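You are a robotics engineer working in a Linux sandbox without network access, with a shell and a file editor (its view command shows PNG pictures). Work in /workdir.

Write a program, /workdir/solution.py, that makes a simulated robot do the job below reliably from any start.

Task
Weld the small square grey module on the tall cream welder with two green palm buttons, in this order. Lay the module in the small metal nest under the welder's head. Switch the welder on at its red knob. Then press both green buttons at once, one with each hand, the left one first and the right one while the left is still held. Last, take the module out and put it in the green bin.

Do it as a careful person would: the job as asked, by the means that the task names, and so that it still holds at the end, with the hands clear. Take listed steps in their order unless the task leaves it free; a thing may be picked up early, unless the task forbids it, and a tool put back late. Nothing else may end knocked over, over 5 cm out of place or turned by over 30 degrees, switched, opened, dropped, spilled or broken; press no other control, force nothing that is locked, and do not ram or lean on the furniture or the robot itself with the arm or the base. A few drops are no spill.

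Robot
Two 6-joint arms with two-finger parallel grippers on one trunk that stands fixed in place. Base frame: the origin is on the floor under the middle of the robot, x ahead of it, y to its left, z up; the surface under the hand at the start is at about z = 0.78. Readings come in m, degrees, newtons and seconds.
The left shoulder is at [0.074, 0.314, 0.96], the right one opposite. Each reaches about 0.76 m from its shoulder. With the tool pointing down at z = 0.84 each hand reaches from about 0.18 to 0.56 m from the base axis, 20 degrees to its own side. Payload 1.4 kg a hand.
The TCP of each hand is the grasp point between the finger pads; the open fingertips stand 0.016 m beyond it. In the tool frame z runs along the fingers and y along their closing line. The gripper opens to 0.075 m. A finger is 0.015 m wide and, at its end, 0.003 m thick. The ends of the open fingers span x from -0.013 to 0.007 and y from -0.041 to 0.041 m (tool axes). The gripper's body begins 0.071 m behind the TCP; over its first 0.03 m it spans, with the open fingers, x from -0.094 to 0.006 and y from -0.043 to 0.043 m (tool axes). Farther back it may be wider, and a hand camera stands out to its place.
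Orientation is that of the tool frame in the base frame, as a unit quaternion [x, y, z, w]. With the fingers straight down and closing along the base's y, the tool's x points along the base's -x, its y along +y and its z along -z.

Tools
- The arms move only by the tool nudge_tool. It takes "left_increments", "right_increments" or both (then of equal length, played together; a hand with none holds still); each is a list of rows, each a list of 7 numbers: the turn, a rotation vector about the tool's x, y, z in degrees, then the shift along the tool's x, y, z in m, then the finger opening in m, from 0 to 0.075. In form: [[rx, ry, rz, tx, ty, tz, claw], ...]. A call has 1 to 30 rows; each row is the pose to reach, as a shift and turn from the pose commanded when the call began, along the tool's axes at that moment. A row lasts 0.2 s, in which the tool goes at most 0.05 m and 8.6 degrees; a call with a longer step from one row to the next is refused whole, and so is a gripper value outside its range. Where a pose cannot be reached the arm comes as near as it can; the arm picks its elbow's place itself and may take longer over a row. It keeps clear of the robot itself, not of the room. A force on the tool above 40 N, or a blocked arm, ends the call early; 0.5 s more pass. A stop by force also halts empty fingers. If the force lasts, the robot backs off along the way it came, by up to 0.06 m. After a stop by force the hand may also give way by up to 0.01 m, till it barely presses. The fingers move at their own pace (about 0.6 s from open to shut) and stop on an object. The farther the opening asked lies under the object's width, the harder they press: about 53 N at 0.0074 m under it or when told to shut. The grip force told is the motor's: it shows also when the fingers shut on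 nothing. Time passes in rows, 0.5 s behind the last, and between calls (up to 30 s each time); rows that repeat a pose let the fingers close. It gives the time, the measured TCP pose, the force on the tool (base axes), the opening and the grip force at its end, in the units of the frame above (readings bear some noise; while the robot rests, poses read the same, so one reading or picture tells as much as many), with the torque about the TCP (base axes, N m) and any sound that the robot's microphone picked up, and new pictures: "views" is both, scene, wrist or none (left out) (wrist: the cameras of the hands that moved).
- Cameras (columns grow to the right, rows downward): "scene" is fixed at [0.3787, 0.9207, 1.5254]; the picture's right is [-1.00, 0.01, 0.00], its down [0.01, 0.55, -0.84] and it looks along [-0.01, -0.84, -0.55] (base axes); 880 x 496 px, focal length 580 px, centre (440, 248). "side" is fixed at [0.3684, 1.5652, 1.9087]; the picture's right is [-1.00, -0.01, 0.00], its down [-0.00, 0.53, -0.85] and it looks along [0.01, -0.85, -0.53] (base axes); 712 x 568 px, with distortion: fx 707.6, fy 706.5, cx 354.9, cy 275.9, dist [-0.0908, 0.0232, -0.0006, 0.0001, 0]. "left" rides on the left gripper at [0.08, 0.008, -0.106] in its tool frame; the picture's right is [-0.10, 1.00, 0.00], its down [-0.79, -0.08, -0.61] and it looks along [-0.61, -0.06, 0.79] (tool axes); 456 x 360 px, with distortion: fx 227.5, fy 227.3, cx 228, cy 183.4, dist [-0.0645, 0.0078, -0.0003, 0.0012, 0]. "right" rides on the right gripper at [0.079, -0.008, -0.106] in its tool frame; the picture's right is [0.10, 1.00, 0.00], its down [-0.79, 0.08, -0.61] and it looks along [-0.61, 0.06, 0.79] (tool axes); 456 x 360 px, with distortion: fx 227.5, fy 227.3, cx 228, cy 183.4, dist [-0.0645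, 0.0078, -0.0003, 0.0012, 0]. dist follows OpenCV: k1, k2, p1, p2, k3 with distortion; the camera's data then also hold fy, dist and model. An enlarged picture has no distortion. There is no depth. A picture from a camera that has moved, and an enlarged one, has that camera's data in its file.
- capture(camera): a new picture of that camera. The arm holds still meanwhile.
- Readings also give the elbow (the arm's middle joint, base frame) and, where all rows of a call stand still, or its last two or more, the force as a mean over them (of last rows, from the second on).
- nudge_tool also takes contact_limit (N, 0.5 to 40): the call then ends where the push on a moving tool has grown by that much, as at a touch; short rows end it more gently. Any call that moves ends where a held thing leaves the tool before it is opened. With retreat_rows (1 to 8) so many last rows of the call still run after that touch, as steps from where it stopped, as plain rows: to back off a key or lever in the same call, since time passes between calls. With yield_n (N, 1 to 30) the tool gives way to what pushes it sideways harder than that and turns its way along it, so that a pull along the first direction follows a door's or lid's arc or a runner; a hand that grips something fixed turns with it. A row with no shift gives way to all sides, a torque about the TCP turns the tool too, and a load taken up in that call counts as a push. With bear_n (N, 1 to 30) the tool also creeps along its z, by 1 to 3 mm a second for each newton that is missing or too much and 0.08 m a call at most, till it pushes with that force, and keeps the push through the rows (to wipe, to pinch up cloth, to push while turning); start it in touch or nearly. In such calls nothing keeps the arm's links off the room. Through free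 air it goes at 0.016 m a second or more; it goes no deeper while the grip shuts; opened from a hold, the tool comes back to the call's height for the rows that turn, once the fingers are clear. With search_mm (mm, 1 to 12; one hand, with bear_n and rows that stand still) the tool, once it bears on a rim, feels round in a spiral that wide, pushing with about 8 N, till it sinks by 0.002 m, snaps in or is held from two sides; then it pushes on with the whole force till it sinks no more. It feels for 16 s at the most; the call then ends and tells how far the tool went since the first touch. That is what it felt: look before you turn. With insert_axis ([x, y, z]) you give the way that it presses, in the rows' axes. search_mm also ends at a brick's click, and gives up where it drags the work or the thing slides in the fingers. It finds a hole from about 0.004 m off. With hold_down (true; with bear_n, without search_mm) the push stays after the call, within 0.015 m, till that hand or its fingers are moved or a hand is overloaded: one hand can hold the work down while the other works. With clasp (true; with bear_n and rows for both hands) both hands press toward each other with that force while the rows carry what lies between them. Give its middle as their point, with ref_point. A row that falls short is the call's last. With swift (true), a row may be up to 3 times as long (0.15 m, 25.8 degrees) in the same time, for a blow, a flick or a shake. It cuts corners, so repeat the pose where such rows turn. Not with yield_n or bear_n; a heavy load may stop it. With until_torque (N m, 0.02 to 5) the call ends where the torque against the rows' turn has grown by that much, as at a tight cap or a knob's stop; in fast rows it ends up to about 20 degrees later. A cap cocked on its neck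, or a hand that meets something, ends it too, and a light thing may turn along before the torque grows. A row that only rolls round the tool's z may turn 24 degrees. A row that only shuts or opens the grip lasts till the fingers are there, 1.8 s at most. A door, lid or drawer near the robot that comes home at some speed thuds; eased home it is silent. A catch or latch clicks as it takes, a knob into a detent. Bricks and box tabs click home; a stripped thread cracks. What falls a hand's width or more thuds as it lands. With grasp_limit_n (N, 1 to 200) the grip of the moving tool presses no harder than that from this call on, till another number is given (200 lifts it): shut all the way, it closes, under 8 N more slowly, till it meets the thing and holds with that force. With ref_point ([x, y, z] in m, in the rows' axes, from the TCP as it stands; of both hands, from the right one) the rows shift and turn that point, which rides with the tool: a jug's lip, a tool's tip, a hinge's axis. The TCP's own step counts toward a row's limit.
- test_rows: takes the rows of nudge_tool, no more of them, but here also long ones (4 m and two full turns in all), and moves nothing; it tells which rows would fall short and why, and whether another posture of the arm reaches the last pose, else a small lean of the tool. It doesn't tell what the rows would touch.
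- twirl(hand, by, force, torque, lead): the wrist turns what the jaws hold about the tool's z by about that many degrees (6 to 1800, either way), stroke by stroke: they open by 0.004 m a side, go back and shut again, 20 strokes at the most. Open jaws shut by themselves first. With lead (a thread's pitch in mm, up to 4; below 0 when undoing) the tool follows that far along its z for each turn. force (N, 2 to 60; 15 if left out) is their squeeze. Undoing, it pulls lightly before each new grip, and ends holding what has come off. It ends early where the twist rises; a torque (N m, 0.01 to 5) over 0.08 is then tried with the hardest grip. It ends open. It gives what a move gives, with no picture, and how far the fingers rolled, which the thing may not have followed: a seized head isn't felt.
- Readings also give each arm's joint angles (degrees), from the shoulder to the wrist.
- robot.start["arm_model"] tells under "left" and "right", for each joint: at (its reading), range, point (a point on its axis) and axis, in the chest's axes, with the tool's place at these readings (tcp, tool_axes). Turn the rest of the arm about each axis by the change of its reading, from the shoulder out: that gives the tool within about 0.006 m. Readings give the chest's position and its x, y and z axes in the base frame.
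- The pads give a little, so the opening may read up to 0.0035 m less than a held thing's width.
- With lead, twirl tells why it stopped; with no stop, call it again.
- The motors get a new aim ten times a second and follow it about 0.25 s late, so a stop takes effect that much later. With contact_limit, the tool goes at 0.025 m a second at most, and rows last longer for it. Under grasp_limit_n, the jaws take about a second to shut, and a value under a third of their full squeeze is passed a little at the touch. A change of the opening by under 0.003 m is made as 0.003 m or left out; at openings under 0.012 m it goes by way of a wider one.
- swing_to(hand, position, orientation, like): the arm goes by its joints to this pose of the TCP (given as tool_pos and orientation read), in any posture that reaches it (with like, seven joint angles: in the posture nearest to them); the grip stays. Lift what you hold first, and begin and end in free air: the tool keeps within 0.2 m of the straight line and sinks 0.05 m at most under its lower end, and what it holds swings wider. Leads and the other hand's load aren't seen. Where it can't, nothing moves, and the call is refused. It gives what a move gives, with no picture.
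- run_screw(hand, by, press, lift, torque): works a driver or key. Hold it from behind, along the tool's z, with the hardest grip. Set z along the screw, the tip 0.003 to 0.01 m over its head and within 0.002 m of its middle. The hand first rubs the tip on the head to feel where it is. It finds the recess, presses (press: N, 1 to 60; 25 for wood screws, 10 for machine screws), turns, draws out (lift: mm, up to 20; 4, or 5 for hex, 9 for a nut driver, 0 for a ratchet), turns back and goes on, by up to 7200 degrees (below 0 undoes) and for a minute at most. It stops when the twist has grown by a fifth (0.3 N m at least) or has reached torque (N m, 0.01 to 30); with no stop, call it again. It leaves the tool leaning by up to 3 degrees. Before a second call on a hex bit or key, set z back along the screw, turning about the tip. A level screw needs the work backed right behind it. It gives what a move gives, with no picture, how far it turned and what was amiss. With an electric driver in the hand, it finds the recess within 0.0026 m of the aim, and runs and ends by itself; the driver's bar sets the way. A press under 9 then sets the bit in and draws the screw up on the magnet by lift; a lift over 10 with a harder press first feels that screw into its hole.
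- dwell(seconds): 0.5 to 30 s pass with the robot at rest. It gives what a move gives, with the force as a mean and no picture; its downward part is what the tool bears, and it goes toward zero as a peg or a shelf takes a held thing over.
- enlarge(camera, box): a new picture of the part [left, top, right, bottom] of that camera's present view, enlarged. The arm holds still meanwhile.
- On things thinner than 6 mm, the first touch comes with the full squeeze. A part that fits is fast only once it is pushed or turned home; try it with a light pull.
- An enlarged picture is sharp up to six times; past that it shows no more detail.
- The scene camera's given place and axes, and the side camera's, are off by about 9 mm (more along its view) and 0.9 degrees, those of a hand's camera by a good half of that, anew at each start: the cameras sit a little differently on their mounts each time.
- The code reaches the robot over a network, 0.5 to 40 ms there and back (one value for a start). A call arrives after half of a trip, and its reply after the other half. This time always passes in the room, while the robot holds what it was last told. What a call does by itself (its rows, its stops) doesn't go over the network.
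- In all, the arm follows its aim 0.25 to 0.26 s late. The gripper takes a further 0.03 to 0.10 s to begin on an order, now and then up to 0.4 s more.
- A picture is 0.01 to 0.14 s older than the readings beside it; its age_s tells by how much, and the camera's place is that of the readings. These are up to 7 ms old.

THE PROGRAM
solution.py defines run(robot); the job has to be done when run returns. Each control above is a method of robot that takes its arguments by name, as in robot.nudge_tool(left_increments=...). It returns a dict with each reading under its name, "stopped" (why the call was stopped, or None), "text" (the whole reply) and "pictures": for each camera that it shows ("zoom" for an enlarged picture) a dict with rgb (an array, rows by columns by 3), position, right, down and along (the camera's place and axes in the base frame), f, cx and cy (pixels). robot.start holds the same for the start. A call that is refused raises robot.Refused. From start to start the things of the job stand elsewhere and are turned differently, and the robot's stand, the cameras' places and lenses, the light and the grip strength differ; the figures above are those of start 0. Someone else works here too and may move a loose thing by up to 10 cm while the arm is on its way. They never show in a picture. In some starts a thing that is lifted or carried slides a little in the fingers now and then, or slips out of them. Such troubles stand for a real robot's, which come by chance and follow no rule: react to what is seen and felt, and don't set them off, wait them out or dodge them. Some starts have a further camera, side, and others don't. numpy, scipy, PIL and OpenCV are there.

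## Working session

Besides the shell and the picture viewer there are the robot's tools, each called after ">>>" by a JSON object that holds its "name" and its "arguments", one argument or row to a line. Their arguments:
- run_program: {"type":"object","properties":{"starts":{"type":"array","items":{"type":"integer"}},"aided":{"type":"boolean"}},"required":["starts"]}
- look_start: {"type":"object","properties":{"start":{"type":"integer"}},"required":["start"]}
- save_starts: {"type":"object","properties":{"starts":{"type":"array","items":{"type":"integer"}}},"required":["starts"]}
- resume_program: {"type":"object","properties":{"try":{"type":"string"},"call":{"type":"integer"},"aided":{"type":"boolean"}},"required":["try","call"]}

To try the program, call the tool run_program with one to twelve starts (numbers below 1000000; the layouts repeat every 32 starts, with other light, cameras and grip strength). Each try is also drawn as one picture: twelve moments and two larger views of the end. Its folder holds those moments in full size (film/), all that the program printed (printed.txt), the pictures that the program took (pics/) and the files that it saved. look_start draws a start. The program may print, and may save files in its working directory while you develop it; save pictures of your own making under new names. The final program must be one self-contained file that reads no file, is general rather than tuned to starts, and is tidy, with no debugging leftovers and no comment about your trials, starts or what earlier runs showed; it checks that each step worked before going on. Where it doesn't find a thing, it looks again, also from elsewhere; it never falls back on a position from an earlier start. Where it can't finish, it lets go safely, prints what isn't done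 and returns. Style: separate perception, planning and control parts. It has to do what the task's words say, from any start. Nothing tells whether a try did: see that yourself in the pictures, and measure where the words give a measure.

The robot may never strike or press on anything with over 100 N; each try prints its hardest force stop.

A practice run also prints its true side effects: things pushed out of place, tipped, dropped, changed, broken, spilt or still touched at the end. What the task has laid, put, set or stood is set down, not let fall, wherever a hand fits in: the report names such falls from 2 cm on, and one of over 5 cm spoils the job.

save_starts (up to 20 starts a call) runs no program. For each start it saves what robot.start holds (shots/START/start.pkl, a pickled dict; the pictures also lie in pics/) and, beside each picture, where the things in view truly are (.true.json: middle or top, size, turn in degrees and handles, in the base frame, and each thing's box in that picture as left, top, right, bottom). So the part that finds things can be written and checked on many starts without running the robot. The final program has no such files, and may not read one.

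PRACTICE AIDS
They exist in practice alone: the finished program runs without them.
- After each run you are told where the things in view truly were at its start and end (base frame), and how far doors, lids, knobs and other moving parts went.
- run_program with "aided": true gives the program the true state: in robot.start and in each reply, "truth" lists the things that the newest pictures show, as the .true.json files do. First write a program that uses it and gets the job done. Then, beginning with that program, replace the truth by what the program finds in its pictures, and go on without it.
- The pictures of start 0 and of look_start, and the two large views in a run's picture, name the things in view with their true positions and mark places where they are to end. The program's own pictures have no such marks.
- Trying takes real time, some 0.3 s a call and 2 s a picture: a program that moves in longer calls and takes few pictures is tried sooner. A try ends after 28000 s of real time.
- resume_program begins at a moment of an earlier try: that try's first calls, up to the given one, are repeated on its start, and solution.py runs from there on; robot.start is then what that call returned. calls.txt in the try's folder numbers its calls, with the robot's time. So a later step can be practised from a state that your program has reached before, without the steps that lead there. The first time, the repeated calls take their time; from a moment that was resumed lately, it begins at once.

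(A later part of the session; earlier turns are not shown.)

View /workdir/tmp/a.png

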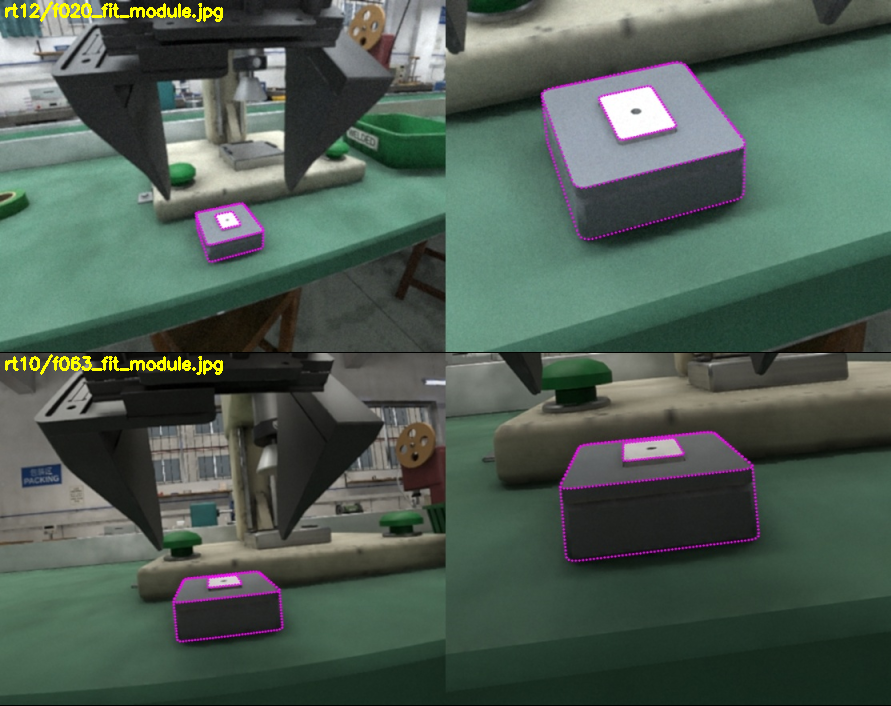

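```bash
cd /workdir && wc -l src/*.py && cat src/a_geom.py src/b_model.py
```

```text
  104 src/a_geom.py
  159 src/b_model.py
  231 src/c_fit.py
  181 src/d_find.py
   98 src/e_kin.py
  293 src/f_plan.py
  175 src/g_hand.py
  195 src/h_look.py
  293 src/i_job.py
 1729 total
import contextlib
import functools
import itertools
from dataclasses import dataclass

import cv2
import numpy as np
from scipy.ndimage import map_coordinates, maximum_filter
from scipy.spatial import ConvexHull
from scipy.spatial.transform import Rotation


# ---------------------------------------------------------------- geometry

def rot(vector):
    """Rotation matrix of a rotation vector in radians."""
    return cv2.Rodrigues(np.asarray(vector, float))[0]


def rotvec(matrix):
    return Rotation.from_matrix(matrix).as_rotvec()


def frame(position=(0, 0, 0), rotation=np.eye(3)):
    pose = np.eye(4)
    pose[:3, :3], pose[:3, 3] = rotation, position
    return pose


def upright(position, yaw):
    """A frame with z up, turned by yaw degrees."""
    return frame(position, rot([0, 0, np.radians(yaw)]))


def tool_frame(position, yaw, tilt, roll=0.0):
    """A tool pose whose fingers lean by tilt degrees from straight down towards the heading yaw."""
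    return frame(position, Rotation.from_euler("ZYZ", [yaw, 180 - tilt, roll], degrees=True).as_matrix())


def twist(six):
    """The pose made of a shift and a rotation vector."""
    return frame(six[:3], rot(six[3:]))


def untwist(pose):
    return np.r_[pose[:3, 3], rotvec(pose[:3, :3])]


def inverse(pose):
    return frame(-pose[:3, :3].T @ pose[:3, 3], pose[:3, :3].T)


def apply(pose, points):
    return np.asarray(points) @ pose[:3, :3].T + pose[:3, 3]


def shifted(pose, shift):
    return frame(pose[:3, 3] + shift, pose[:3, :3])


def gap_between(first, second):
    """How far apart two poses are: (metres, degrees)."""
    step = untwist(inverse(first) @ second)
    return np.linalg.norm(step[:3]), np.degrees(np.linalg.norm(step[3:]))


def in_steps(corners, metres, degrees):
    """The poses after the first on straight lines through corners, at most so far apart."""
    poses = []
    for first, second in zip(corners, corners[1:]):
        count = max(1, int(np.ceil(max(np.divide(gap_between(first, second), (metres, degrees))))))
        step = untwist(inverse(first) @ second)
        poses += [first @ twist(step * (k + 1) / count) for k in range(count)]
    return poses


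def yaw_of(pose):
    return np.degrees(np.arctan2(pose[1, 0], pose[0, 0]))


def wrap(angle, period=360.0):
    return (angle + period / 2) % period - period / 2


def box(xs, ys, zs):
    return np.array(list(itertools.product(xs, ys, zs)), float)


def lathe(centre, profile, axis=2, sides=24):
    """Corners of a solid of revolution; profile lists (radius, height along the axis)."""
    angle = np.arange(sides) * 2 * np.pi / sides
    rings = [np.c_[r * np.cos(angle), r * np.sin(angle), np.full(sides, h)] for r, h in profile]
    return np.roll(np.vstack(rings), axis - 2, axis=1) + centre


def slab(half_x, half_y, radius, zs):
    """Corners of a box with rounded upright edges."""
    angle = np.radians([0, 30, 60, 90])
    arc = np.c_[half_x - radius + radius * np.cos(angle), half_y - radius + radius * np.sin(angle)]
    return np.array([[sx * x, sy * y, z] for sx in (1, -1) for sy in (1, -1) for x, y in arc for z in zs])


def planes_of(corners):
    return np.unique(ConvexHull(corners).equations.round(9), axis=0)


# ---------------------------------------------------------------- shapes of the things and of the hand
# The welder's frame has its origin in the middle of the nest's top, with x away from the robot.
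# The module's and the bin's frames lie in the middle of their bottoms.

TABLE_Z = 0.78
NEST_HEIGHT = 0.045
BASE_HEIGHT = 0.03
BASE_BOX = ((-0.083, 0.168), (-0.145, 0.145), (-NEST_HEIGHT, BASE_HEIGHT - NEST_HEIGHT))
NEST_BOX = ((-0.041, 0.041), (-0.041, 0.041), (BASE_HEIGHT - NEST_HEIGHT, 0))
BUTTONS = {"left": np.array([-0.05, 0.115, 0.009]), "right": np.array([-0.05, -0.115, 0.009])}
KNOB = np.array([-0.066, 0.0, 0.245])
KNOB_ON = 90.0
DISPLAY = np.array([-0.04, 0.0, 0.398])
MODULE_HALF, MODULE_TOP = 0.026, 0.0185
BIN_HALF, BIN_MOUTH, BIN_FLOOR = (0.1042, 0.08), (0.097, 0.0721), (0.0896, 0.0645)
BIN_TOP, BIN_FLOOR_Z = 0.06, 0.004
CLUTTER_TOP = 0.022
WIDE_OPEN = 0.075
FINGERTIP = np.array([0.005, 0.0, 0.016])
HAND_BOXES = [((-0.13, 0.01), (-0.07, 0.07), (-0.28, 0.02)), ((0, 0.11), (-0.025, 0.025), (-0.14, -0.095))]

GREEN = (-0.5, 1.0, -0.5)
PALE = (0.5, -1.0, 0.5)
RED = (1.0, -0.6, -0.4)
GLOW = (2.0, -1.0, 0.0)
DARK = (-0.3, -0.4, -0.3)
BRIGHT = (0.3, 0.4, 0.3)
GREY = (0.8, -1.0, 0.2)
DEEP_GREEN = (0.0, 0.9, -0.9)


class Part:
    """A convex piece of a thing, and how its edge shows: the colour mix that is higher inside it.

    A part with no colour only hides others. only picks the outline points to use and most limits their number;
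    facing keeps the side of a level outline that is near to the camera (1) or far from it (-1).
    """

    def __init__(self, corners, colour=None, signed=True, only=None, most=90, facing=0, hides=True):
        self.corners, self.colour, self.signed = corners, colour, signed
        self.only, self.most, self.facing = only, most, facing
        solid = np.linalg.matrix_rank(corners - corners[0], tol=1e-6) == 3
        self.planes = planes_of(corners) if solid and hides else None


def knob_parts(angle):
    turn = frame((0, 0, KNOB[2]), rot([np.radians(angle), 0, 0]))
    disc = lathe((0, 0, 0), [(0.0172, -0.0454), (0.0172, -0.0411)], axis=0)
    bar = box((KNOB[0], -0.0454), (-0.0046, 0.0046), (-0.017, 0.017))
    return [Part(apply(turn, disc), RED, only=lambda spots: np.abs(apply(inverse(turn), spots)[:, 1]) > 0.007),
            Part(apply(turn, bar), RED, only=lambda spots: spots[:, 0] < -0.055)]


def welder_parts(knob_angle, from_low):
    """Seen from low down, the lower rim of a button is lost against its green stem."""
    dome = [(0.0193, -0.0068), (0.0193, 0.0011), (0.016, 0.0052), (0.0073, 0.0088), (0.001, 0.0091)]
    wide, narrow = (-0.0412, 0.0412), (-0.0385, 0.0385)
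    plate = np.vstack([box(wide, narrow, (-0.015, -0.0027)), box(narrow, wide, (-0.015, -0.0027)),
                       box(narrow, narrow, (0,))])
    rim = (lambda spots: spots[:, 2] > -0.0065) if from_low else None
    return [*(Part(lathe(top * [1, 1, 0], dome, sides=16), GREEN, only=rim) for top in BUTTONS.values()),
            *(Part(box((-0.0135, 0.0197), (side * 0.0336, side * 0.0394), (0, 0.0023)), DARK) for side in (1, -1)),
            Part(box((0.0337, 0.0394), (-0.0196, 0.0196), (0, 0.0023)), DARK),
            Part(plate, BRIGHT, signed=False, most=150),
            Part(lathe((0, 0, 0), [(0.0239, 0.0742), (0.0115, 0.1026)]), BRIGHT, signed=False),
            Part(lathe((0, 0, 0), [(0.0236, 0.1119), (0.0236, 0.1274)]), DARK),
            Part(lathe((0, 0, 0), [(0.02, 0.1274), (0.02, 0.19)]), BRIGHT, signed=False,
                 only=lambda spots: np.abs(spots[:, 2] - 0.155) < 0.02),
            Part(box((-0.038, 0.165), (-0.037, 0.037), (0.185, 0.44))),
            Part(box(BASE_BOX[0], BASE_BOX[1], (-NEST_HEIGHT, -0.0155))),
            *knob_parts(knob_angle)]


def module_parts(on_table):
    """Body, top and label. On the green table the body stands out by its colour, on the welder by its shade."""
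    body = slab(MODULE_HALF, MODULE_HALF, 0.0034, (0, MODULE_TOP))
    return [Part(body, GREY, most=160) if on_table else Part(body, BRIGHT, signed=False, most=160),
            Part(slab(MODULE_HALF, MODULE_HALF, 0.0034, (MODULE_TOP,)), BRIGHT, signed=on_table, most=120),
            Part(slab(0.0122, 0.0092, 0.0015, (MODULE_TOP + 0.002,)), BRIGHT)]


@functools.cache
def bin_parts():
    """The walls show greener than the table, the rim and the floor."""
    body = Part(np.vstack([slab(0.099, 0.076, 0.012, (BIN_TOP - 0.004,)), slab(0.087, 0.067, 0.008, (0,))]), GREEN,
                only=lambda spots: spots[:, 2] < 0.045, most=160, hides=False)
    posts = [np.array([[*BIN_MOUTH, BIN_TOP - 0.001], [*np.add(BIN_FLOOR, 0.002), 0]]) * [x, y, 1]
             for x, y in ((1, 1), (1, -1), (-1, -1), (-1, 1))]
    walls = [np.vstack([posts[index - 1], post]) for index, post in enumerate(posts)]
    return [body, *(Part(np.vstack([wall, wall * [1.005, 1.005, 1]])) for wall in walls),
            Part(slab(*BIN_HALF, 0.014, (BIN_TOP,)), PALE, most=160, facing=1),
            Part(slab(*BIN_MOUTH, 0.01, (BIN_TOP,)), GREEN, most=160, facing=-1),
            Part(slab(*BIN_FLOOR, 0.006, (BIN_FLOOR_Z,)), PALE, most=160, facing=-1)]


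def finger_parts(width):
    parts = []
    for side in (1, -1):
        def finger(*rings):
            return np.array([[x, side * (width / 2 + y), z] for ring in rings for x, y, z in ring])

        tip = [(0.0057, 0, 0.016), (0.0057, 0.0028, 0.016), (-0.006, 0, 0.0153), (-0.006, 0.0028, 0.0153)]
        kink = [(0.006, 0, -0.0106), (0.006, 0.0073, -0.0106), (-0.026, 0, -0.0106), (-0.026, 0.005, -0.0106)]
        root = [(0.0055, 0.002, -0.058), (0.0055, 0.0275, -0.058), (-0.0542, 0.0034, -0.036), (-0.0542, 0.008, -0.036)]

        def clear_of_body(spots):
            outer = (np.abs(spots[:, 1]) > width / 2 + 0.008) & (spots[:, 2] > -0.05) & (spots[:, 0] > 0)
            return (spots[:, 2] < -0.012) & ((spots[:, 2] > -0.033) | outer)

        parts += [Part(finger(tip, kink), DARK, only=lambda spots: spots[:, 2] > -0.004),
                  Part(finger(kink, root), DARK, only=clear_of_body)]
    return parts


def gripper_solids(width):
    """The fingers and the gripper's body as convex solids in the tool's frame."""
    section = ((0.006, 0.016, 0.003), (-0.007, 0.016, 0.003), (0.006, -0.062, 0.03), (-0.094, -0.06, 0.02))
    fingers = [np.array([[x, side * (width / 2 + y), z] for x, z, thick in section for y in (0, thick)])
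               for side in (1, -1)]
    return [*fingers, box((-0.094, 0.008), (-0.045, 0.045), (-0.11, -0.064))]


def camera_solids():
    """The hand's camera and its stalk as convex solids in the tool's frame."""
    housing = box((-0.013, 0.013), (-0.021, 0.021), (-0.013, 0.013))
    return [box((-0.015, 0.08), (-0.012, 0.012), (-0.123, -0.108)),
            apply(frame((0.089, 0, -0.118), rot([0, -0.66, 0])), housing)]


def module_solid():
    return box((-MODULE_HALF, MODULE_HALF), (-MODULE_HALF, MODULE_HALF), (0, MODULE_TOP))


def welder_boxes():
    """The room that the welder takes up, as (xs, ys, zs)."""
    feet = [((x - 0.013, x + 0.013), (side * 0.145, side * 0.173), (-NEST_HEIGHT, 0.002 - NEST_HEIGHT))
            for x in (-0.02, 0.115) for side in (1, -1)]
    buttons = [((x - 0.018, x + 0.018), (y - 0.018, y + 0.018), (-0.015, z)) for x, y, z in BUTTONS.values()]
    return [BASE_BOX, NEST_BOX, *feet, *buttons,
            ((0.05, 0.168), (-0.03, 0.03), (-0.015, 0.185)),
            *(((-x, x), (-y, y), (0.074, 0.185)) for x, y in ((0.0235, 0.008), (0.017, 0.017), (0.008, 0.0235))),
            ((-0.029, 0.0), (-0.006, 0.006), (0.112, 0.128)),
            ((-0.041, 0.168), (-0.04, 0.04), (0.185, 0.6)),
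            ((-0.02, 0.06), (-0.06, 0.0), (0.2, 0.3)),
            ((KNOB[0], -0.041), (-0.017, 0.017), (KNOB[2] - 0.017, KNOB[2] + 0.017))]


def bin_boxes():
    """The bin's floor, and its flaring walls in three bands."""
    (long, wide), boxes = BIN_HALF, []
    for band in range(3):
        inner = BIN_FLOOR + np.subtract(BIN_MOUTH, BIN_FLOOR) * (band + 0.5) / 3
        zs = (band * BIN_TOP / 3, (band + 1) * BIN_TOP / 3)
        for side in (1, -1):
            boxes += [((side * inner[0], side * long), (-wide, wide), zs),
                      ((-long, long), (side * inner[1], side * wide), zs)]
    return [((-long, long), (-wide, wide), (0, BIN_FLOOR_Z)), *boxes]
```

```bash
cd /workdir && cat src/c_fit.py src/d_find.py
```

```text
# ---------------------------------------------------------------- perception: outlines in pictures

FAINT_EDGE, CLEAR_EDGE = 0.02, 0.12
EDGE_NOISE = 2.0


class View:
    """One picture and the model of its camera."""

    def __init__(self, picture):
        self.rgb = np.asarray(picture["rgb"])
        self.size = np.array(self.rgb.shape[1::-1])
        axes = np.array([picture["right"], picture["down"], picture["along"]], float).T
        self.pose = frame(picture["position"], Rotation.from_matrix(axes).as_matrix())
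        self.focal = np.array([picture["f"], picture.get("fy", picture["f"])], float)
        self.centre = np.array([picture["cx"], picture["cy"]], float) - 0.5
        self.dist = np.array(picture.get("dist", [0.0] * 5), float)
        self._maps = {}

    def project(self, points):
        """Pixels of points in the camera's frame; points far outside the view land outside the picture."""
        depth = np.maximum(points[..., 2], 1e-3)
        x, y = points[..., 0] / depth, points[..., 1] / depth
        k1, k2, p1, p2, k3 = self.dist
        r2 = np.minimum(x * x + y * y, 3.0)
        gain = 1 + r2 * (k1 + r2 * (k2 + r2 * k3))
        xc, yc = np.clip(x, -2, 2), np.clip(y, -2, 2)
        u = x * gain + 2 * p1 * xc * yc + p2 * (r2 + 2 * xc * xc)
        v = y * gain + p1 * (r2 + 2 * yc * yc) + 2 * p2 * xc * yc
        return np.stack([u, v], -1) * self.focal + self.centre

    def holds(self, pixels, margin=1.0):
        return np.all((pixels >= margin) & (pixels <= self.size - 1 - margin), axis=-1)

    def channel(self, weights, blur):
        """A weighted sum of the log colours, whose steps depend on neither brightness nor colour cast."""
        key = (weights, blur)
        if key not in self._maps:
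            smooth = cv2.GaussianBlur(self.rgb.astype(np.float32), (0, 0), blur)
            self._maps[key] = np.log(smooth + 14.0) @ np.float32(weights)
        return self._maps[key]

    def slopes(self, weights, blur):
        """The gradient of a channel, along the columns and along the rows."""
        key = (weights, blur, "slopes")
        if key not in self._maps:
            self._maps[key] = np.stack(np.gradient(self.channel(weights, blur))[::-1], -1)
        return self._maps[key]

    def sample(self, weights, blur, pixels):
        return map_coordinates(self.channel(weights, blur), [pixels[..., 1], pixels[..., 0]], order=1, mode="nearest")


@dataclass
class Outline:
    """Points on a model's visible contours, with what to expect there in one view."""
    view: View
    points: np.ndarray
    normals: np.ndarray
    parts: list
    owner: np.ndarray

    def profiles(self, pixels, offsets, blur):
        """How strongly the picture steps, the way each part's edge should, along each normal."""
        along = pixels[:, None] + offsets[None, :, None] * self.normals[:, None]
        half = 0.7 * blur * self.normals[:, None]
        steps = np.zeros(along.shape[:2])
        for index, part in enumerate(self.parts):
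            rows = self.owner == index
            if rows.any():
                inner = self.view.sample(part.colour, blur, (along - half)[rows])
                step = inner - self.view.sample(part.colour, blur, (along + half)[rows])
                steps[rows] = step if part.signed else np.abs(step)
        return steps


def hidden_by(eye, points, solids):
    """Which points cannot be seen from eye; each solid is given by the planes that bound it."""
    rays = points - eye
    hidden = np.zeros(len(points), bool)
    end = 1 - 0.0015 / np.linalg.norm(rays, axis=1)
    for planes in solids:
        slope, gap = rays @ planes[:, :3].T, -(planes[:, :3] @ eye + planes[:, 3])
        cut = gap / np.where(np.abs(slope) < 1e-12, 1e-12, slope)
        enter = np.where(slope < 0, cut, 0).max(axis=1)
        hidden |= enter < np.minimum(np.where(slope >= 0, cut, np.inf).min(axis=1), end)
    return hidden


def outline_of(parts, view, pose, blockers=(), spacing=3.0, margin=1.0):
    """The contours of parts at pose (model to camera). blockers are solids in the camera's frame."""
    eye = inverse(pose)[:3, 3]
    points, normals, owner = [np.zeros((0, 3))], [np.zeros((0, 2))], [np.zeros(0, int)]
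    for index, part in enumerate(parts):
        corners = apply(pose, part.corners)
        if part.colour is None or corners[:, 2].min() < 0.01:
            continue
        ring = ConvexHull(corners[:, :2] / corners[:, 2:], qhull_options="QJ").vertices
        ring = np.r_[ring, ring[0]]
        length = np.r_[0, np.cumsum(np.linalg.norm(np.diff(view.project(corners[ring]), axis=0), axis=1))]
        count = int(np.clip(length[-1] / spacing, 8, part.most))
        marks = np.interp((np.arange(count) + 0.5) * length[-1] / count, length, np.arange(len(ring)))
        edge = np.minimum(marks.astype(int), len(ring) - 2)
        start, way = part.corners[ring[edge]], np.diff(part.corners[ring], axis=0)[edge]
        spots = start + (marks - edge)[:, None] * way
        pixels = view.project(apply(pose, spots))
        tangent = view.project(apply(pose, spots + 0.01 * way)) - pixels
        outward = tangent[:, ::-1] * [1, -1] / (np.linalg.norm(tangent, axis=1, keepdims=True) + 1e-12)
        others = [other.planes for other in parts if other is not part and other.planes is not None]
        keep = view.holds(pixels, margin) & ~hidden_by(eye, spots, others)
        keep &= ~hidden_by(np.zeros(3), apply(pose, spots), blockers)
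        if part.only is not None:
            keep &= part.only(spots)
        if part.facing:
            downward = view.project(apply(pose, spots - [0, 0, 0.01])) - pixels
            keep &= part.facing * np.sum(downward * outward, axis=1) > 0.15 * np.linalg.norm(downward, axis=1)
        points.append(spots[keep])
        normals.append(outward[keep])
        owner.append(np.full(keep.sum(), index))
    return Outline(view, np.vstack(points), np.vstack(normals), parts, np.concatenate(owner))


def nearest_edges(outline, pose, reach, blur):
    """For each outline point the pixel of the best edge within reach, and a weight from 0 to 1."""
    pixels = outline.view.project(apply(pose, outline.points))
    pitch = max(0.25, reach / 12)
    offsets = np.arange(-reach, reach + pitch / 2, pitch)
    steps = outline.profiles(pixels, offsets, blur)
    peak = np.zeros_like(steps)
    peak[:, 1:-1] = steps[:, 1:-1] * ((steps[:, 1:-1] >= steps[:, :-2]) & (steps[:, 1:-1] >= steps[:, 2:]))
    best = np.clip(np.argmax(peak * np.exp(-0.7 * (offsets / reach) ** 2), axis=1), 1, len(offsets) - 2)
    rows = np.arange(len(best))
    before, here, after = (steps[rows, best + k] for k in (-1, 0, 1))
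    fine = np.clip(0.5 * (before - after) / np.minimum(before - 2 * here + after, -1e-9), -0.5, 0.5)
    weight = np.clip((peak[rows, best] - FAINT_EDGE) / (CLEAR_EDGE - FAINT_EDGE), 0, 1)
    return pixels + (offsets[best] + fine * pitch)[:, None] * outline.normals, weight


def match(outline, placings, blur):
    """How well the outline lies on edges, for each of several placings of its points in the camera's frame."""
    pixels = np.rint(outline.view.project(placings)).astype(int)
    inside = outline.view.holds(pixels)
    pixels[~inside] = 0
    score = np.zeros(len(placings))
    for index, part in enumerate(outline.parts):
        rows = outline.owner == index
        if rows.any():
            slopes = outline.view.slopes(part.colour, blur)[pixels[:, rows, 1], pixels[:, rows, 0]]
            step = -1.4 * blur * np.sum(slopes * outline.normals[rows], axis=-1)
            step = np.clip(step, -0.05, 0.25) if part.signed else 0.5 * np.minimum(np.abs(step), 0.25)
            score += np.sum(step * inside[:, rows], axis=1)
    return score


def slide_onto(parts, view, pose, blockers, angle):
    """Turn the camera by up to angle degrees, roll it and change its distance till the outline matches best."""
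    outline = outline_of(parts, view, pose, blockers, spacing=5.0)
    if len(outline.points) < 10:
        return pose
    seen = apply(pose, outline.points)
    middle = seen.mean(axis=0)
    ahead = middle / np.linalg.norm(middle)
    across = np.cross([0, 1, 0], ahead)
    across /= np.linalg.norm(across)
    blur = float(np.round(max(1.5, view.focal[0] * np.radians(angle) / 20), 1))
    pitch = blur / view.focal[0]
    steps = np.arange(-np.radians(angle), np.radians(angle) + pitch / 2, pitch)
    turns = np.array([a * across + b * np.cross(ahead, across) for a in steps for b in steps])
    matrices = Rotation.from_rotvec(turns).as_matrix()
    prior = 1 - 0.15 * np.sum(turns ** 2, axis=1) / np.radians(angle) ** 2
    best = (-np.inf, pose)
    for scale, roll in itertools.product((1.0, 0.93, 1.07), (0.0, -angle / 2.5, angle / 2.5)):
        change = frame((scale - 1) * middle, rot(ahead * np.radians(roll)))
        score = prior * match(outline, apply(change, seen) @ matrices.transpose(0, 2, 1), blur)
        if score.max() > best[0]:
            best = (score.max(), frame(rotation=matrices[np.argmax(score)]) @ change @ pose)
    return best[1]


def slide_along(parts, view, pose, reach, pitch):
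    """Shift a thing by up to reach on the surface that it stands on; gives the best match and the pose with it."""
    outline = outline_of(parts, view, pose, spacing=5.0, margin=-np.inf)
    steps = np.arange(-reach, reach + pitch / 2, pitch)
    shifts = box(steps, steps, (0,)) @ pose[:3, :3].T
    blur = float(np.round(max(1.0, 0.6 * pitch * view.focal[0] / np.linalg.norm(pose[:3, 3]))))
    score = match(outline, apply(pose, outline.points) + shifts[:, None], blur)
    return score.max(), shifted(pose, shifts[np.argmax(score)])


@dataclass
class Fit:
    pose: np.ndarray
    support: float
    count: int


def fit_outline(parts, views, pose, prior, blockers=(), reaches=(6, 4, 2.5, 1.5, 1.5)):
    """Move pose (model to camera) till the outline lies on the edges in views, all taken from one place.

    prior(pose) gives the deviations from what is known beforehand, in standard deviations.
    reaches are the search distances of the rounds, in quarters of a degree.
    """
    support, count = 0.0, 0
    for reach in reaches:
        matches = []
        for view in views:
            outline = outline_of(parts, view, pose, blockers)
            span = max(1.5, reach * view.focal[0] * np.radians(0.25))
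            blur = 0.8 if span < 3 else 1.2 if span < 10 else 2.0
            matches.append((outline, *nearest_edges(outline, pose, span, blur), span))
        weight = np.concatenate([match[2] for match in matches])
        spans = np.concatenate([np.full(len(match[2]), match[3]) for match in matches])
        if weight.sum() < 8:
            return Fit(pose, 0.0, 0)

        def misses(trial):
            gaps = [np.sum((outline.view.project(apply(trial, outline.points)) - edges) * outline.normals, axis=1)
                    for outline, edges, _, _ in matches]
            return np.r_[np.concatenate(gaps) / EDGE_NOISE, prior(trial)]

        for _ in range(4):
            miss = misses(pose)
            slope = np.array([misses(pose @ twist(1e-5 * unit)) - miss for unit in np.eye(6)]).T / 1e-5
            gaps = miss[:len(weight)] * EDGE_NOISE
            trust = np.r_[weight / (1 + (3 * gaps / spans) ** 2), np.ones(len(miss) - len(weight))]
            pose = pose @ twist(-np.linalg.solve(slope.T @ (slope * trust[:, None]), slope.T @ (trust * miss)))
        count = len(weight)
        support = np.mean((weight > 0.15) & (np.abs(gaps) < np.maximum(0.9, 0.4 * spans)))
    return Fit(pose, float(support), count)


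# ---------------------------------------------------------------- perception: finding the things

WORKSPACE = ((0.4, 0.9), (-0.45, 0.45))
TABLE_PATCH = ((-0.26, 0.22), (-0.75, 0.62))
CELL = 0.002


@dataclass
class Sight:
    """What a camera saw from one place: a picture and maybe an enlarged part of it."""
    views: list
    camera: np.ndarray
    blockers: tuple = ()

    def in_camera(self, pose):
        return inverse(self.camera) @ pose

    def without(self, solids, pose, margin):
        """The same sight, leaving out whatever these solids at pose cover."""
        return Sight(self.views, self.camera, self.blockers + blockers_of(solids, self.in_camera(pose), margin))


def grid(xs, ys, z, pitch):
    x, y = np.meshgrid(np.arange(*xs, pitch), np.arange(*ys, pitch), indexing="ij")
    return np.stack([x, y, np.full_like(x, z)], -1)


def peaks(score, count, spacing):
    """The places of the highest local maxima."""
    tops = np.argwhere((score == maximum_filter(score, spacing)) & (score > 0))
    chosen = []
    for top in sorted(tops, key=lambda top: -score[tuple(top)]):
        if len(chosen) < count and all(np.abs(top - other).max() > spacing / 2 for other in chosen):
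            chosen.append(top)
    return [tuple(top) for top in chosen]


def blockers_of(solids, to_camera, margin):
    """Solids as they hide things from a camera, grown by margin."""
    return tuple(planes_of(apply(to_camera, corners)) - [0, 0, 0, margin] for corners in solids)


def held_to(guess, sigmas, pivot=np.eye(4)):
    """A prior that keeps a pose near guess, measuring the difference in the model's frame pivot."""
    back = inverse(guess @ pivot)
    return lambda pose: untwist(back @ pose @ pivot) / sigmas


def fit_near(parts, sight, guess, sigmas, pivot=np.eye(4), search=0.0):
    """Fit parts, believed at guess in the base frame, to a sight; search is the doubt in degrees of view."""
    start = sight.in_camera(guess)
    prior, blockers = held_to(start, sigmas, pivot), sight.blockers
    pose = slide_onto(parts, sight.views[0], start, blockers, search) if search else start
    rough = fit_outline(parts, sight.views[:1], pose, prior, blockers, reaches=(6, 4, 2.5))
    fit = fit_outline(parts, sight.views, rough.pose, prior, blockers, reaches=(2.5, 1.5, 1.2))
    return Fit(sight.camera @ fit.pose, fit.support, fit.count)


def spot_welder(sights, doubts):
    """Likely places of the nest, best first, from the two green buttons and the red knob."""
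    nests = grid(*WORKSPACE, TABLE_Z + NEST_HEIGHT, 0.005)
    marks = [(BUTTONS["left"] - [0, 0, 0.007], GREEN), (BUTTONS["right"] - [0, 0, 0.007], GREEN),
             (KNOB + [0.013, 0, 0], RED)]
    score = np.zeros(nests.shape[:2])
    for sight, doubt in zip(sights, doubts):
        view, to_camera = sight.views[0], inverse(sight.camera)
        radius = 0.017 * view.focal[0] / np.linalg.norm(nests.mean(axis=(0, 1)) - sight.camera[:3, 3])
        blobs = {colour: np.clip(view.channel(colour, 0.4 * radius) - view.channel(colour, 1.6 * radius) - 0.03, 0, 0.25)
                 for colour in (GREEN, RED)}
        pixels = [view.project(apply(to_camera, nests + place)) for place, _ in marks]
        reach = np.radians(doubt) * view.focal[0]
        shifts = np.linspace(-reach, reach, 2 * int(reach / (0.7 * radius) + 1) + 1)
        best = np.zeros_like(score)
        for shift in itertools.product(shifts, shifts):
            seen = sum(map_coordinates(blobs[colour], (spots + shift).T[::-1], order=0).T
                       for spots, (_, colour) in zip(pixels, marks))
            best = np.maximum(best, seen * (1 - 0.1 * np.dot(shift, shift) / reach ** 2))
        score += best ** 2
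    return [upright(nests[top], 0) for top in peaks(cv2.GaussianBlur(score, (0, 0), 1.5), 3, 17)]


class TopView:
    """A sight laid onto a level plane, on a grid in the welder's frame."""

    def __init__(self, sight, welder, height):
        self.view, self.welder = sight.views[0], welder
        self.cells = grid(*TABLE_PATCH, height - NEST_HEIGHT, CELL)
        points = apply(sight.in_camera(welder), self.cells)
        self.pixels = self.view.project(points)
        self.seen = self.view.holds(self.pixels)
        grown = [planes - [0, 0, 0, 0.002] for planes in sight.blockers]
        self.seen[self.seen] = ~hidden_by(np.zeros(3), points[self.seen], grown)
        self.worktop = self.seen & (np.abs(self.cells[..., 0] + 0.07) < 0.09)

    def shade(self, colour):
        """A colour mix in each cell, less what is usual on the table."""
        values = self.view.sample(colour, 0.8, self.pixels)
        usual = np.median(values[self.worktop] if self.worktop.sum() > 500 else self.view.channel(colour, 0.8))
        return np.where(self.seen, values - usual, 0).astype(np.float32)

    def place(self, cell, height):
        return apply(self.welder, [*self.cells[cell][:2], height - NEST_HEIGHT])


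def circle(radius):
    angles = np.radians(np.arange(0, 360, 45))
    return radius * np.c_[np.cos(angles), np.sin(angles)]


def around(shade, radius):
    """For each cell eight values on a circle round it, the lowest first."""
    steps = np.rint(circle(radius) / CELL).astype(int)
    return np.sort([np.roll(cv2.blur(shade, (3, 3)), step, (0, 1)) for step in steps], axis=0)


def spot_module(sight, welder, height, either_side):
    """Likely places of a module that lies at this height over the table.

    It shows as a white label with grey all round or, if it may lie on either side, as a patch of its size.
    """
    top = TopView(sight, welder, height + MODULE_TOP)
    bright, grey = top.shade(BRIGHT), top.shade(GREY)
    scores = [np.minimum(cv2.blur(bright, (7, 7)) - around(bright, 0.0195)[-2], 2 * around(grey, 0.0195)[1]) - 0.15]
    if either_side:
        patch = -bright if height else grey
        scores.append(cv2.blur(around(patch, 0.018)[0] - around(patch, 0.048)[4], (5, 5)) - 0.08)
    near = (np.abs(top.cells[..., 1]) < 0.6) & (top.cells[..., 0] < 0.15) & top.seen
    return [top.place(cell, height) for score in scores for cell in peaks(score * near, 3, 25)]


def shows_label(sight, module):
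    """Whether the middle of the module's top is much brighter than its rim."""
    view = sight.views[0]
    spots = [np.c_[circle(radius), np.full(8, MODULE_TOP + 0.001)] for radius in (0.006, 0.0195)]
    middle, rim = (view.sample(BRIGHT, 0.8, view.project(apply(sight.in_camera(module), ring))) for ring in spots)
    return np.percentile(middle, 70) - np.median(rim) > 0.15


def display_lit(sight, welder):
    """Whether the red figures glow on the welder's front, which they do when it is on."""
    view = sight.views[0]
    patch = DISPLAY + box((0,), np.linspace(-0.02, 0.02, 21), np.linspace(-0.012, 0.012, 13))
    figures, casing = (view.sample(GLOW, 0.8, view.project(apply(sight.in_camera(welder), spots)))
                       for spots in (patch, patch - [0, 0, 0.06]))
    return np.percentile(figures, 85) - np.median(casing) > 0.55


def spot_bin(sight, welder):
    """Likely places of the bin: large patches of a deeper green than the table's."""
    top = TopView(sight, welder, 0.5 * BIN_TOP)
    score = cv2.GaussianBlur((top.shade(GREEN) > 0.12).astype(np.float32), (0, 0), 0.07 / CELL)
    return [top.place(cell, 0) for cell in peaks(score - 0.27, 2, 60)]


def fit_lying(parts, sight, guesses, search=0.0):
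    """The best fit of a thing that stands on a level surface, starting from each of the guesses."""
    sigmas = np.array([0.02, 0.02, 0.004, 0.02, 0.02, 0.3])
    fits = [fit_near(parts, sight, guess, sigmas, search=search) for guess in guesses]
    return max(fits, key=lambda fit: fit.support * min(fit.count, 60))


def fit_bin(sight, guess, turns, reach):
    """The bin's pose within reach of guess, trying it turned by each of turns; None if it doesn't show there."""
    starts = [sight.in_camera(guess @ upright((0, 0, 0), turn)) for turn in turns]
    slid = sorted((slide_along(bin_parts(), sight.views[0], start, reach, 0.005) for start in starts),
                  key=lambda result: -result[0])
    fit = fit_lying(bin_parts(), sight, [sight.camera @ pose for _, pose in slid[:3]])
    return upright([*fit.pose[:2, 3], TABLE_Z], yaw_of(fit.pose)) if fit.support > 0.72 and fit.count >= 70 else None


def map_table(sight, welder):
    """The table's front edge as an x of the welder's frame, which cells were seen, and which of them aren't bare."""
    top = TopView(sight, welder, 0.5 * CLUTTER_TOP)
    tint = np.hypot(cv2.blur(top.shade(GREY), (3, 3)), cv2.blur(top.shade(DEEP_GREEN), (3, 3)))
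    odd = (tint > 0.17) & top.seen
    bare = (top.seen & ~odd).sum(axis=1) > 0.5 * np.maximum(top.seen.sum(axis=1), 40)
    front = int(np.argmax(np.convolve(bare, np.ones(8), "valid") == 8))
    edge = top.cells[front, 0, 0] if front > 3 and odd[front - 3].sum() > 20 else None
    return edge, top.seen, cv2.morphologyEx(odd.astype(np.uint8), cv2.MORPH_OPEN, np.ones((3, 3))) > 0
```

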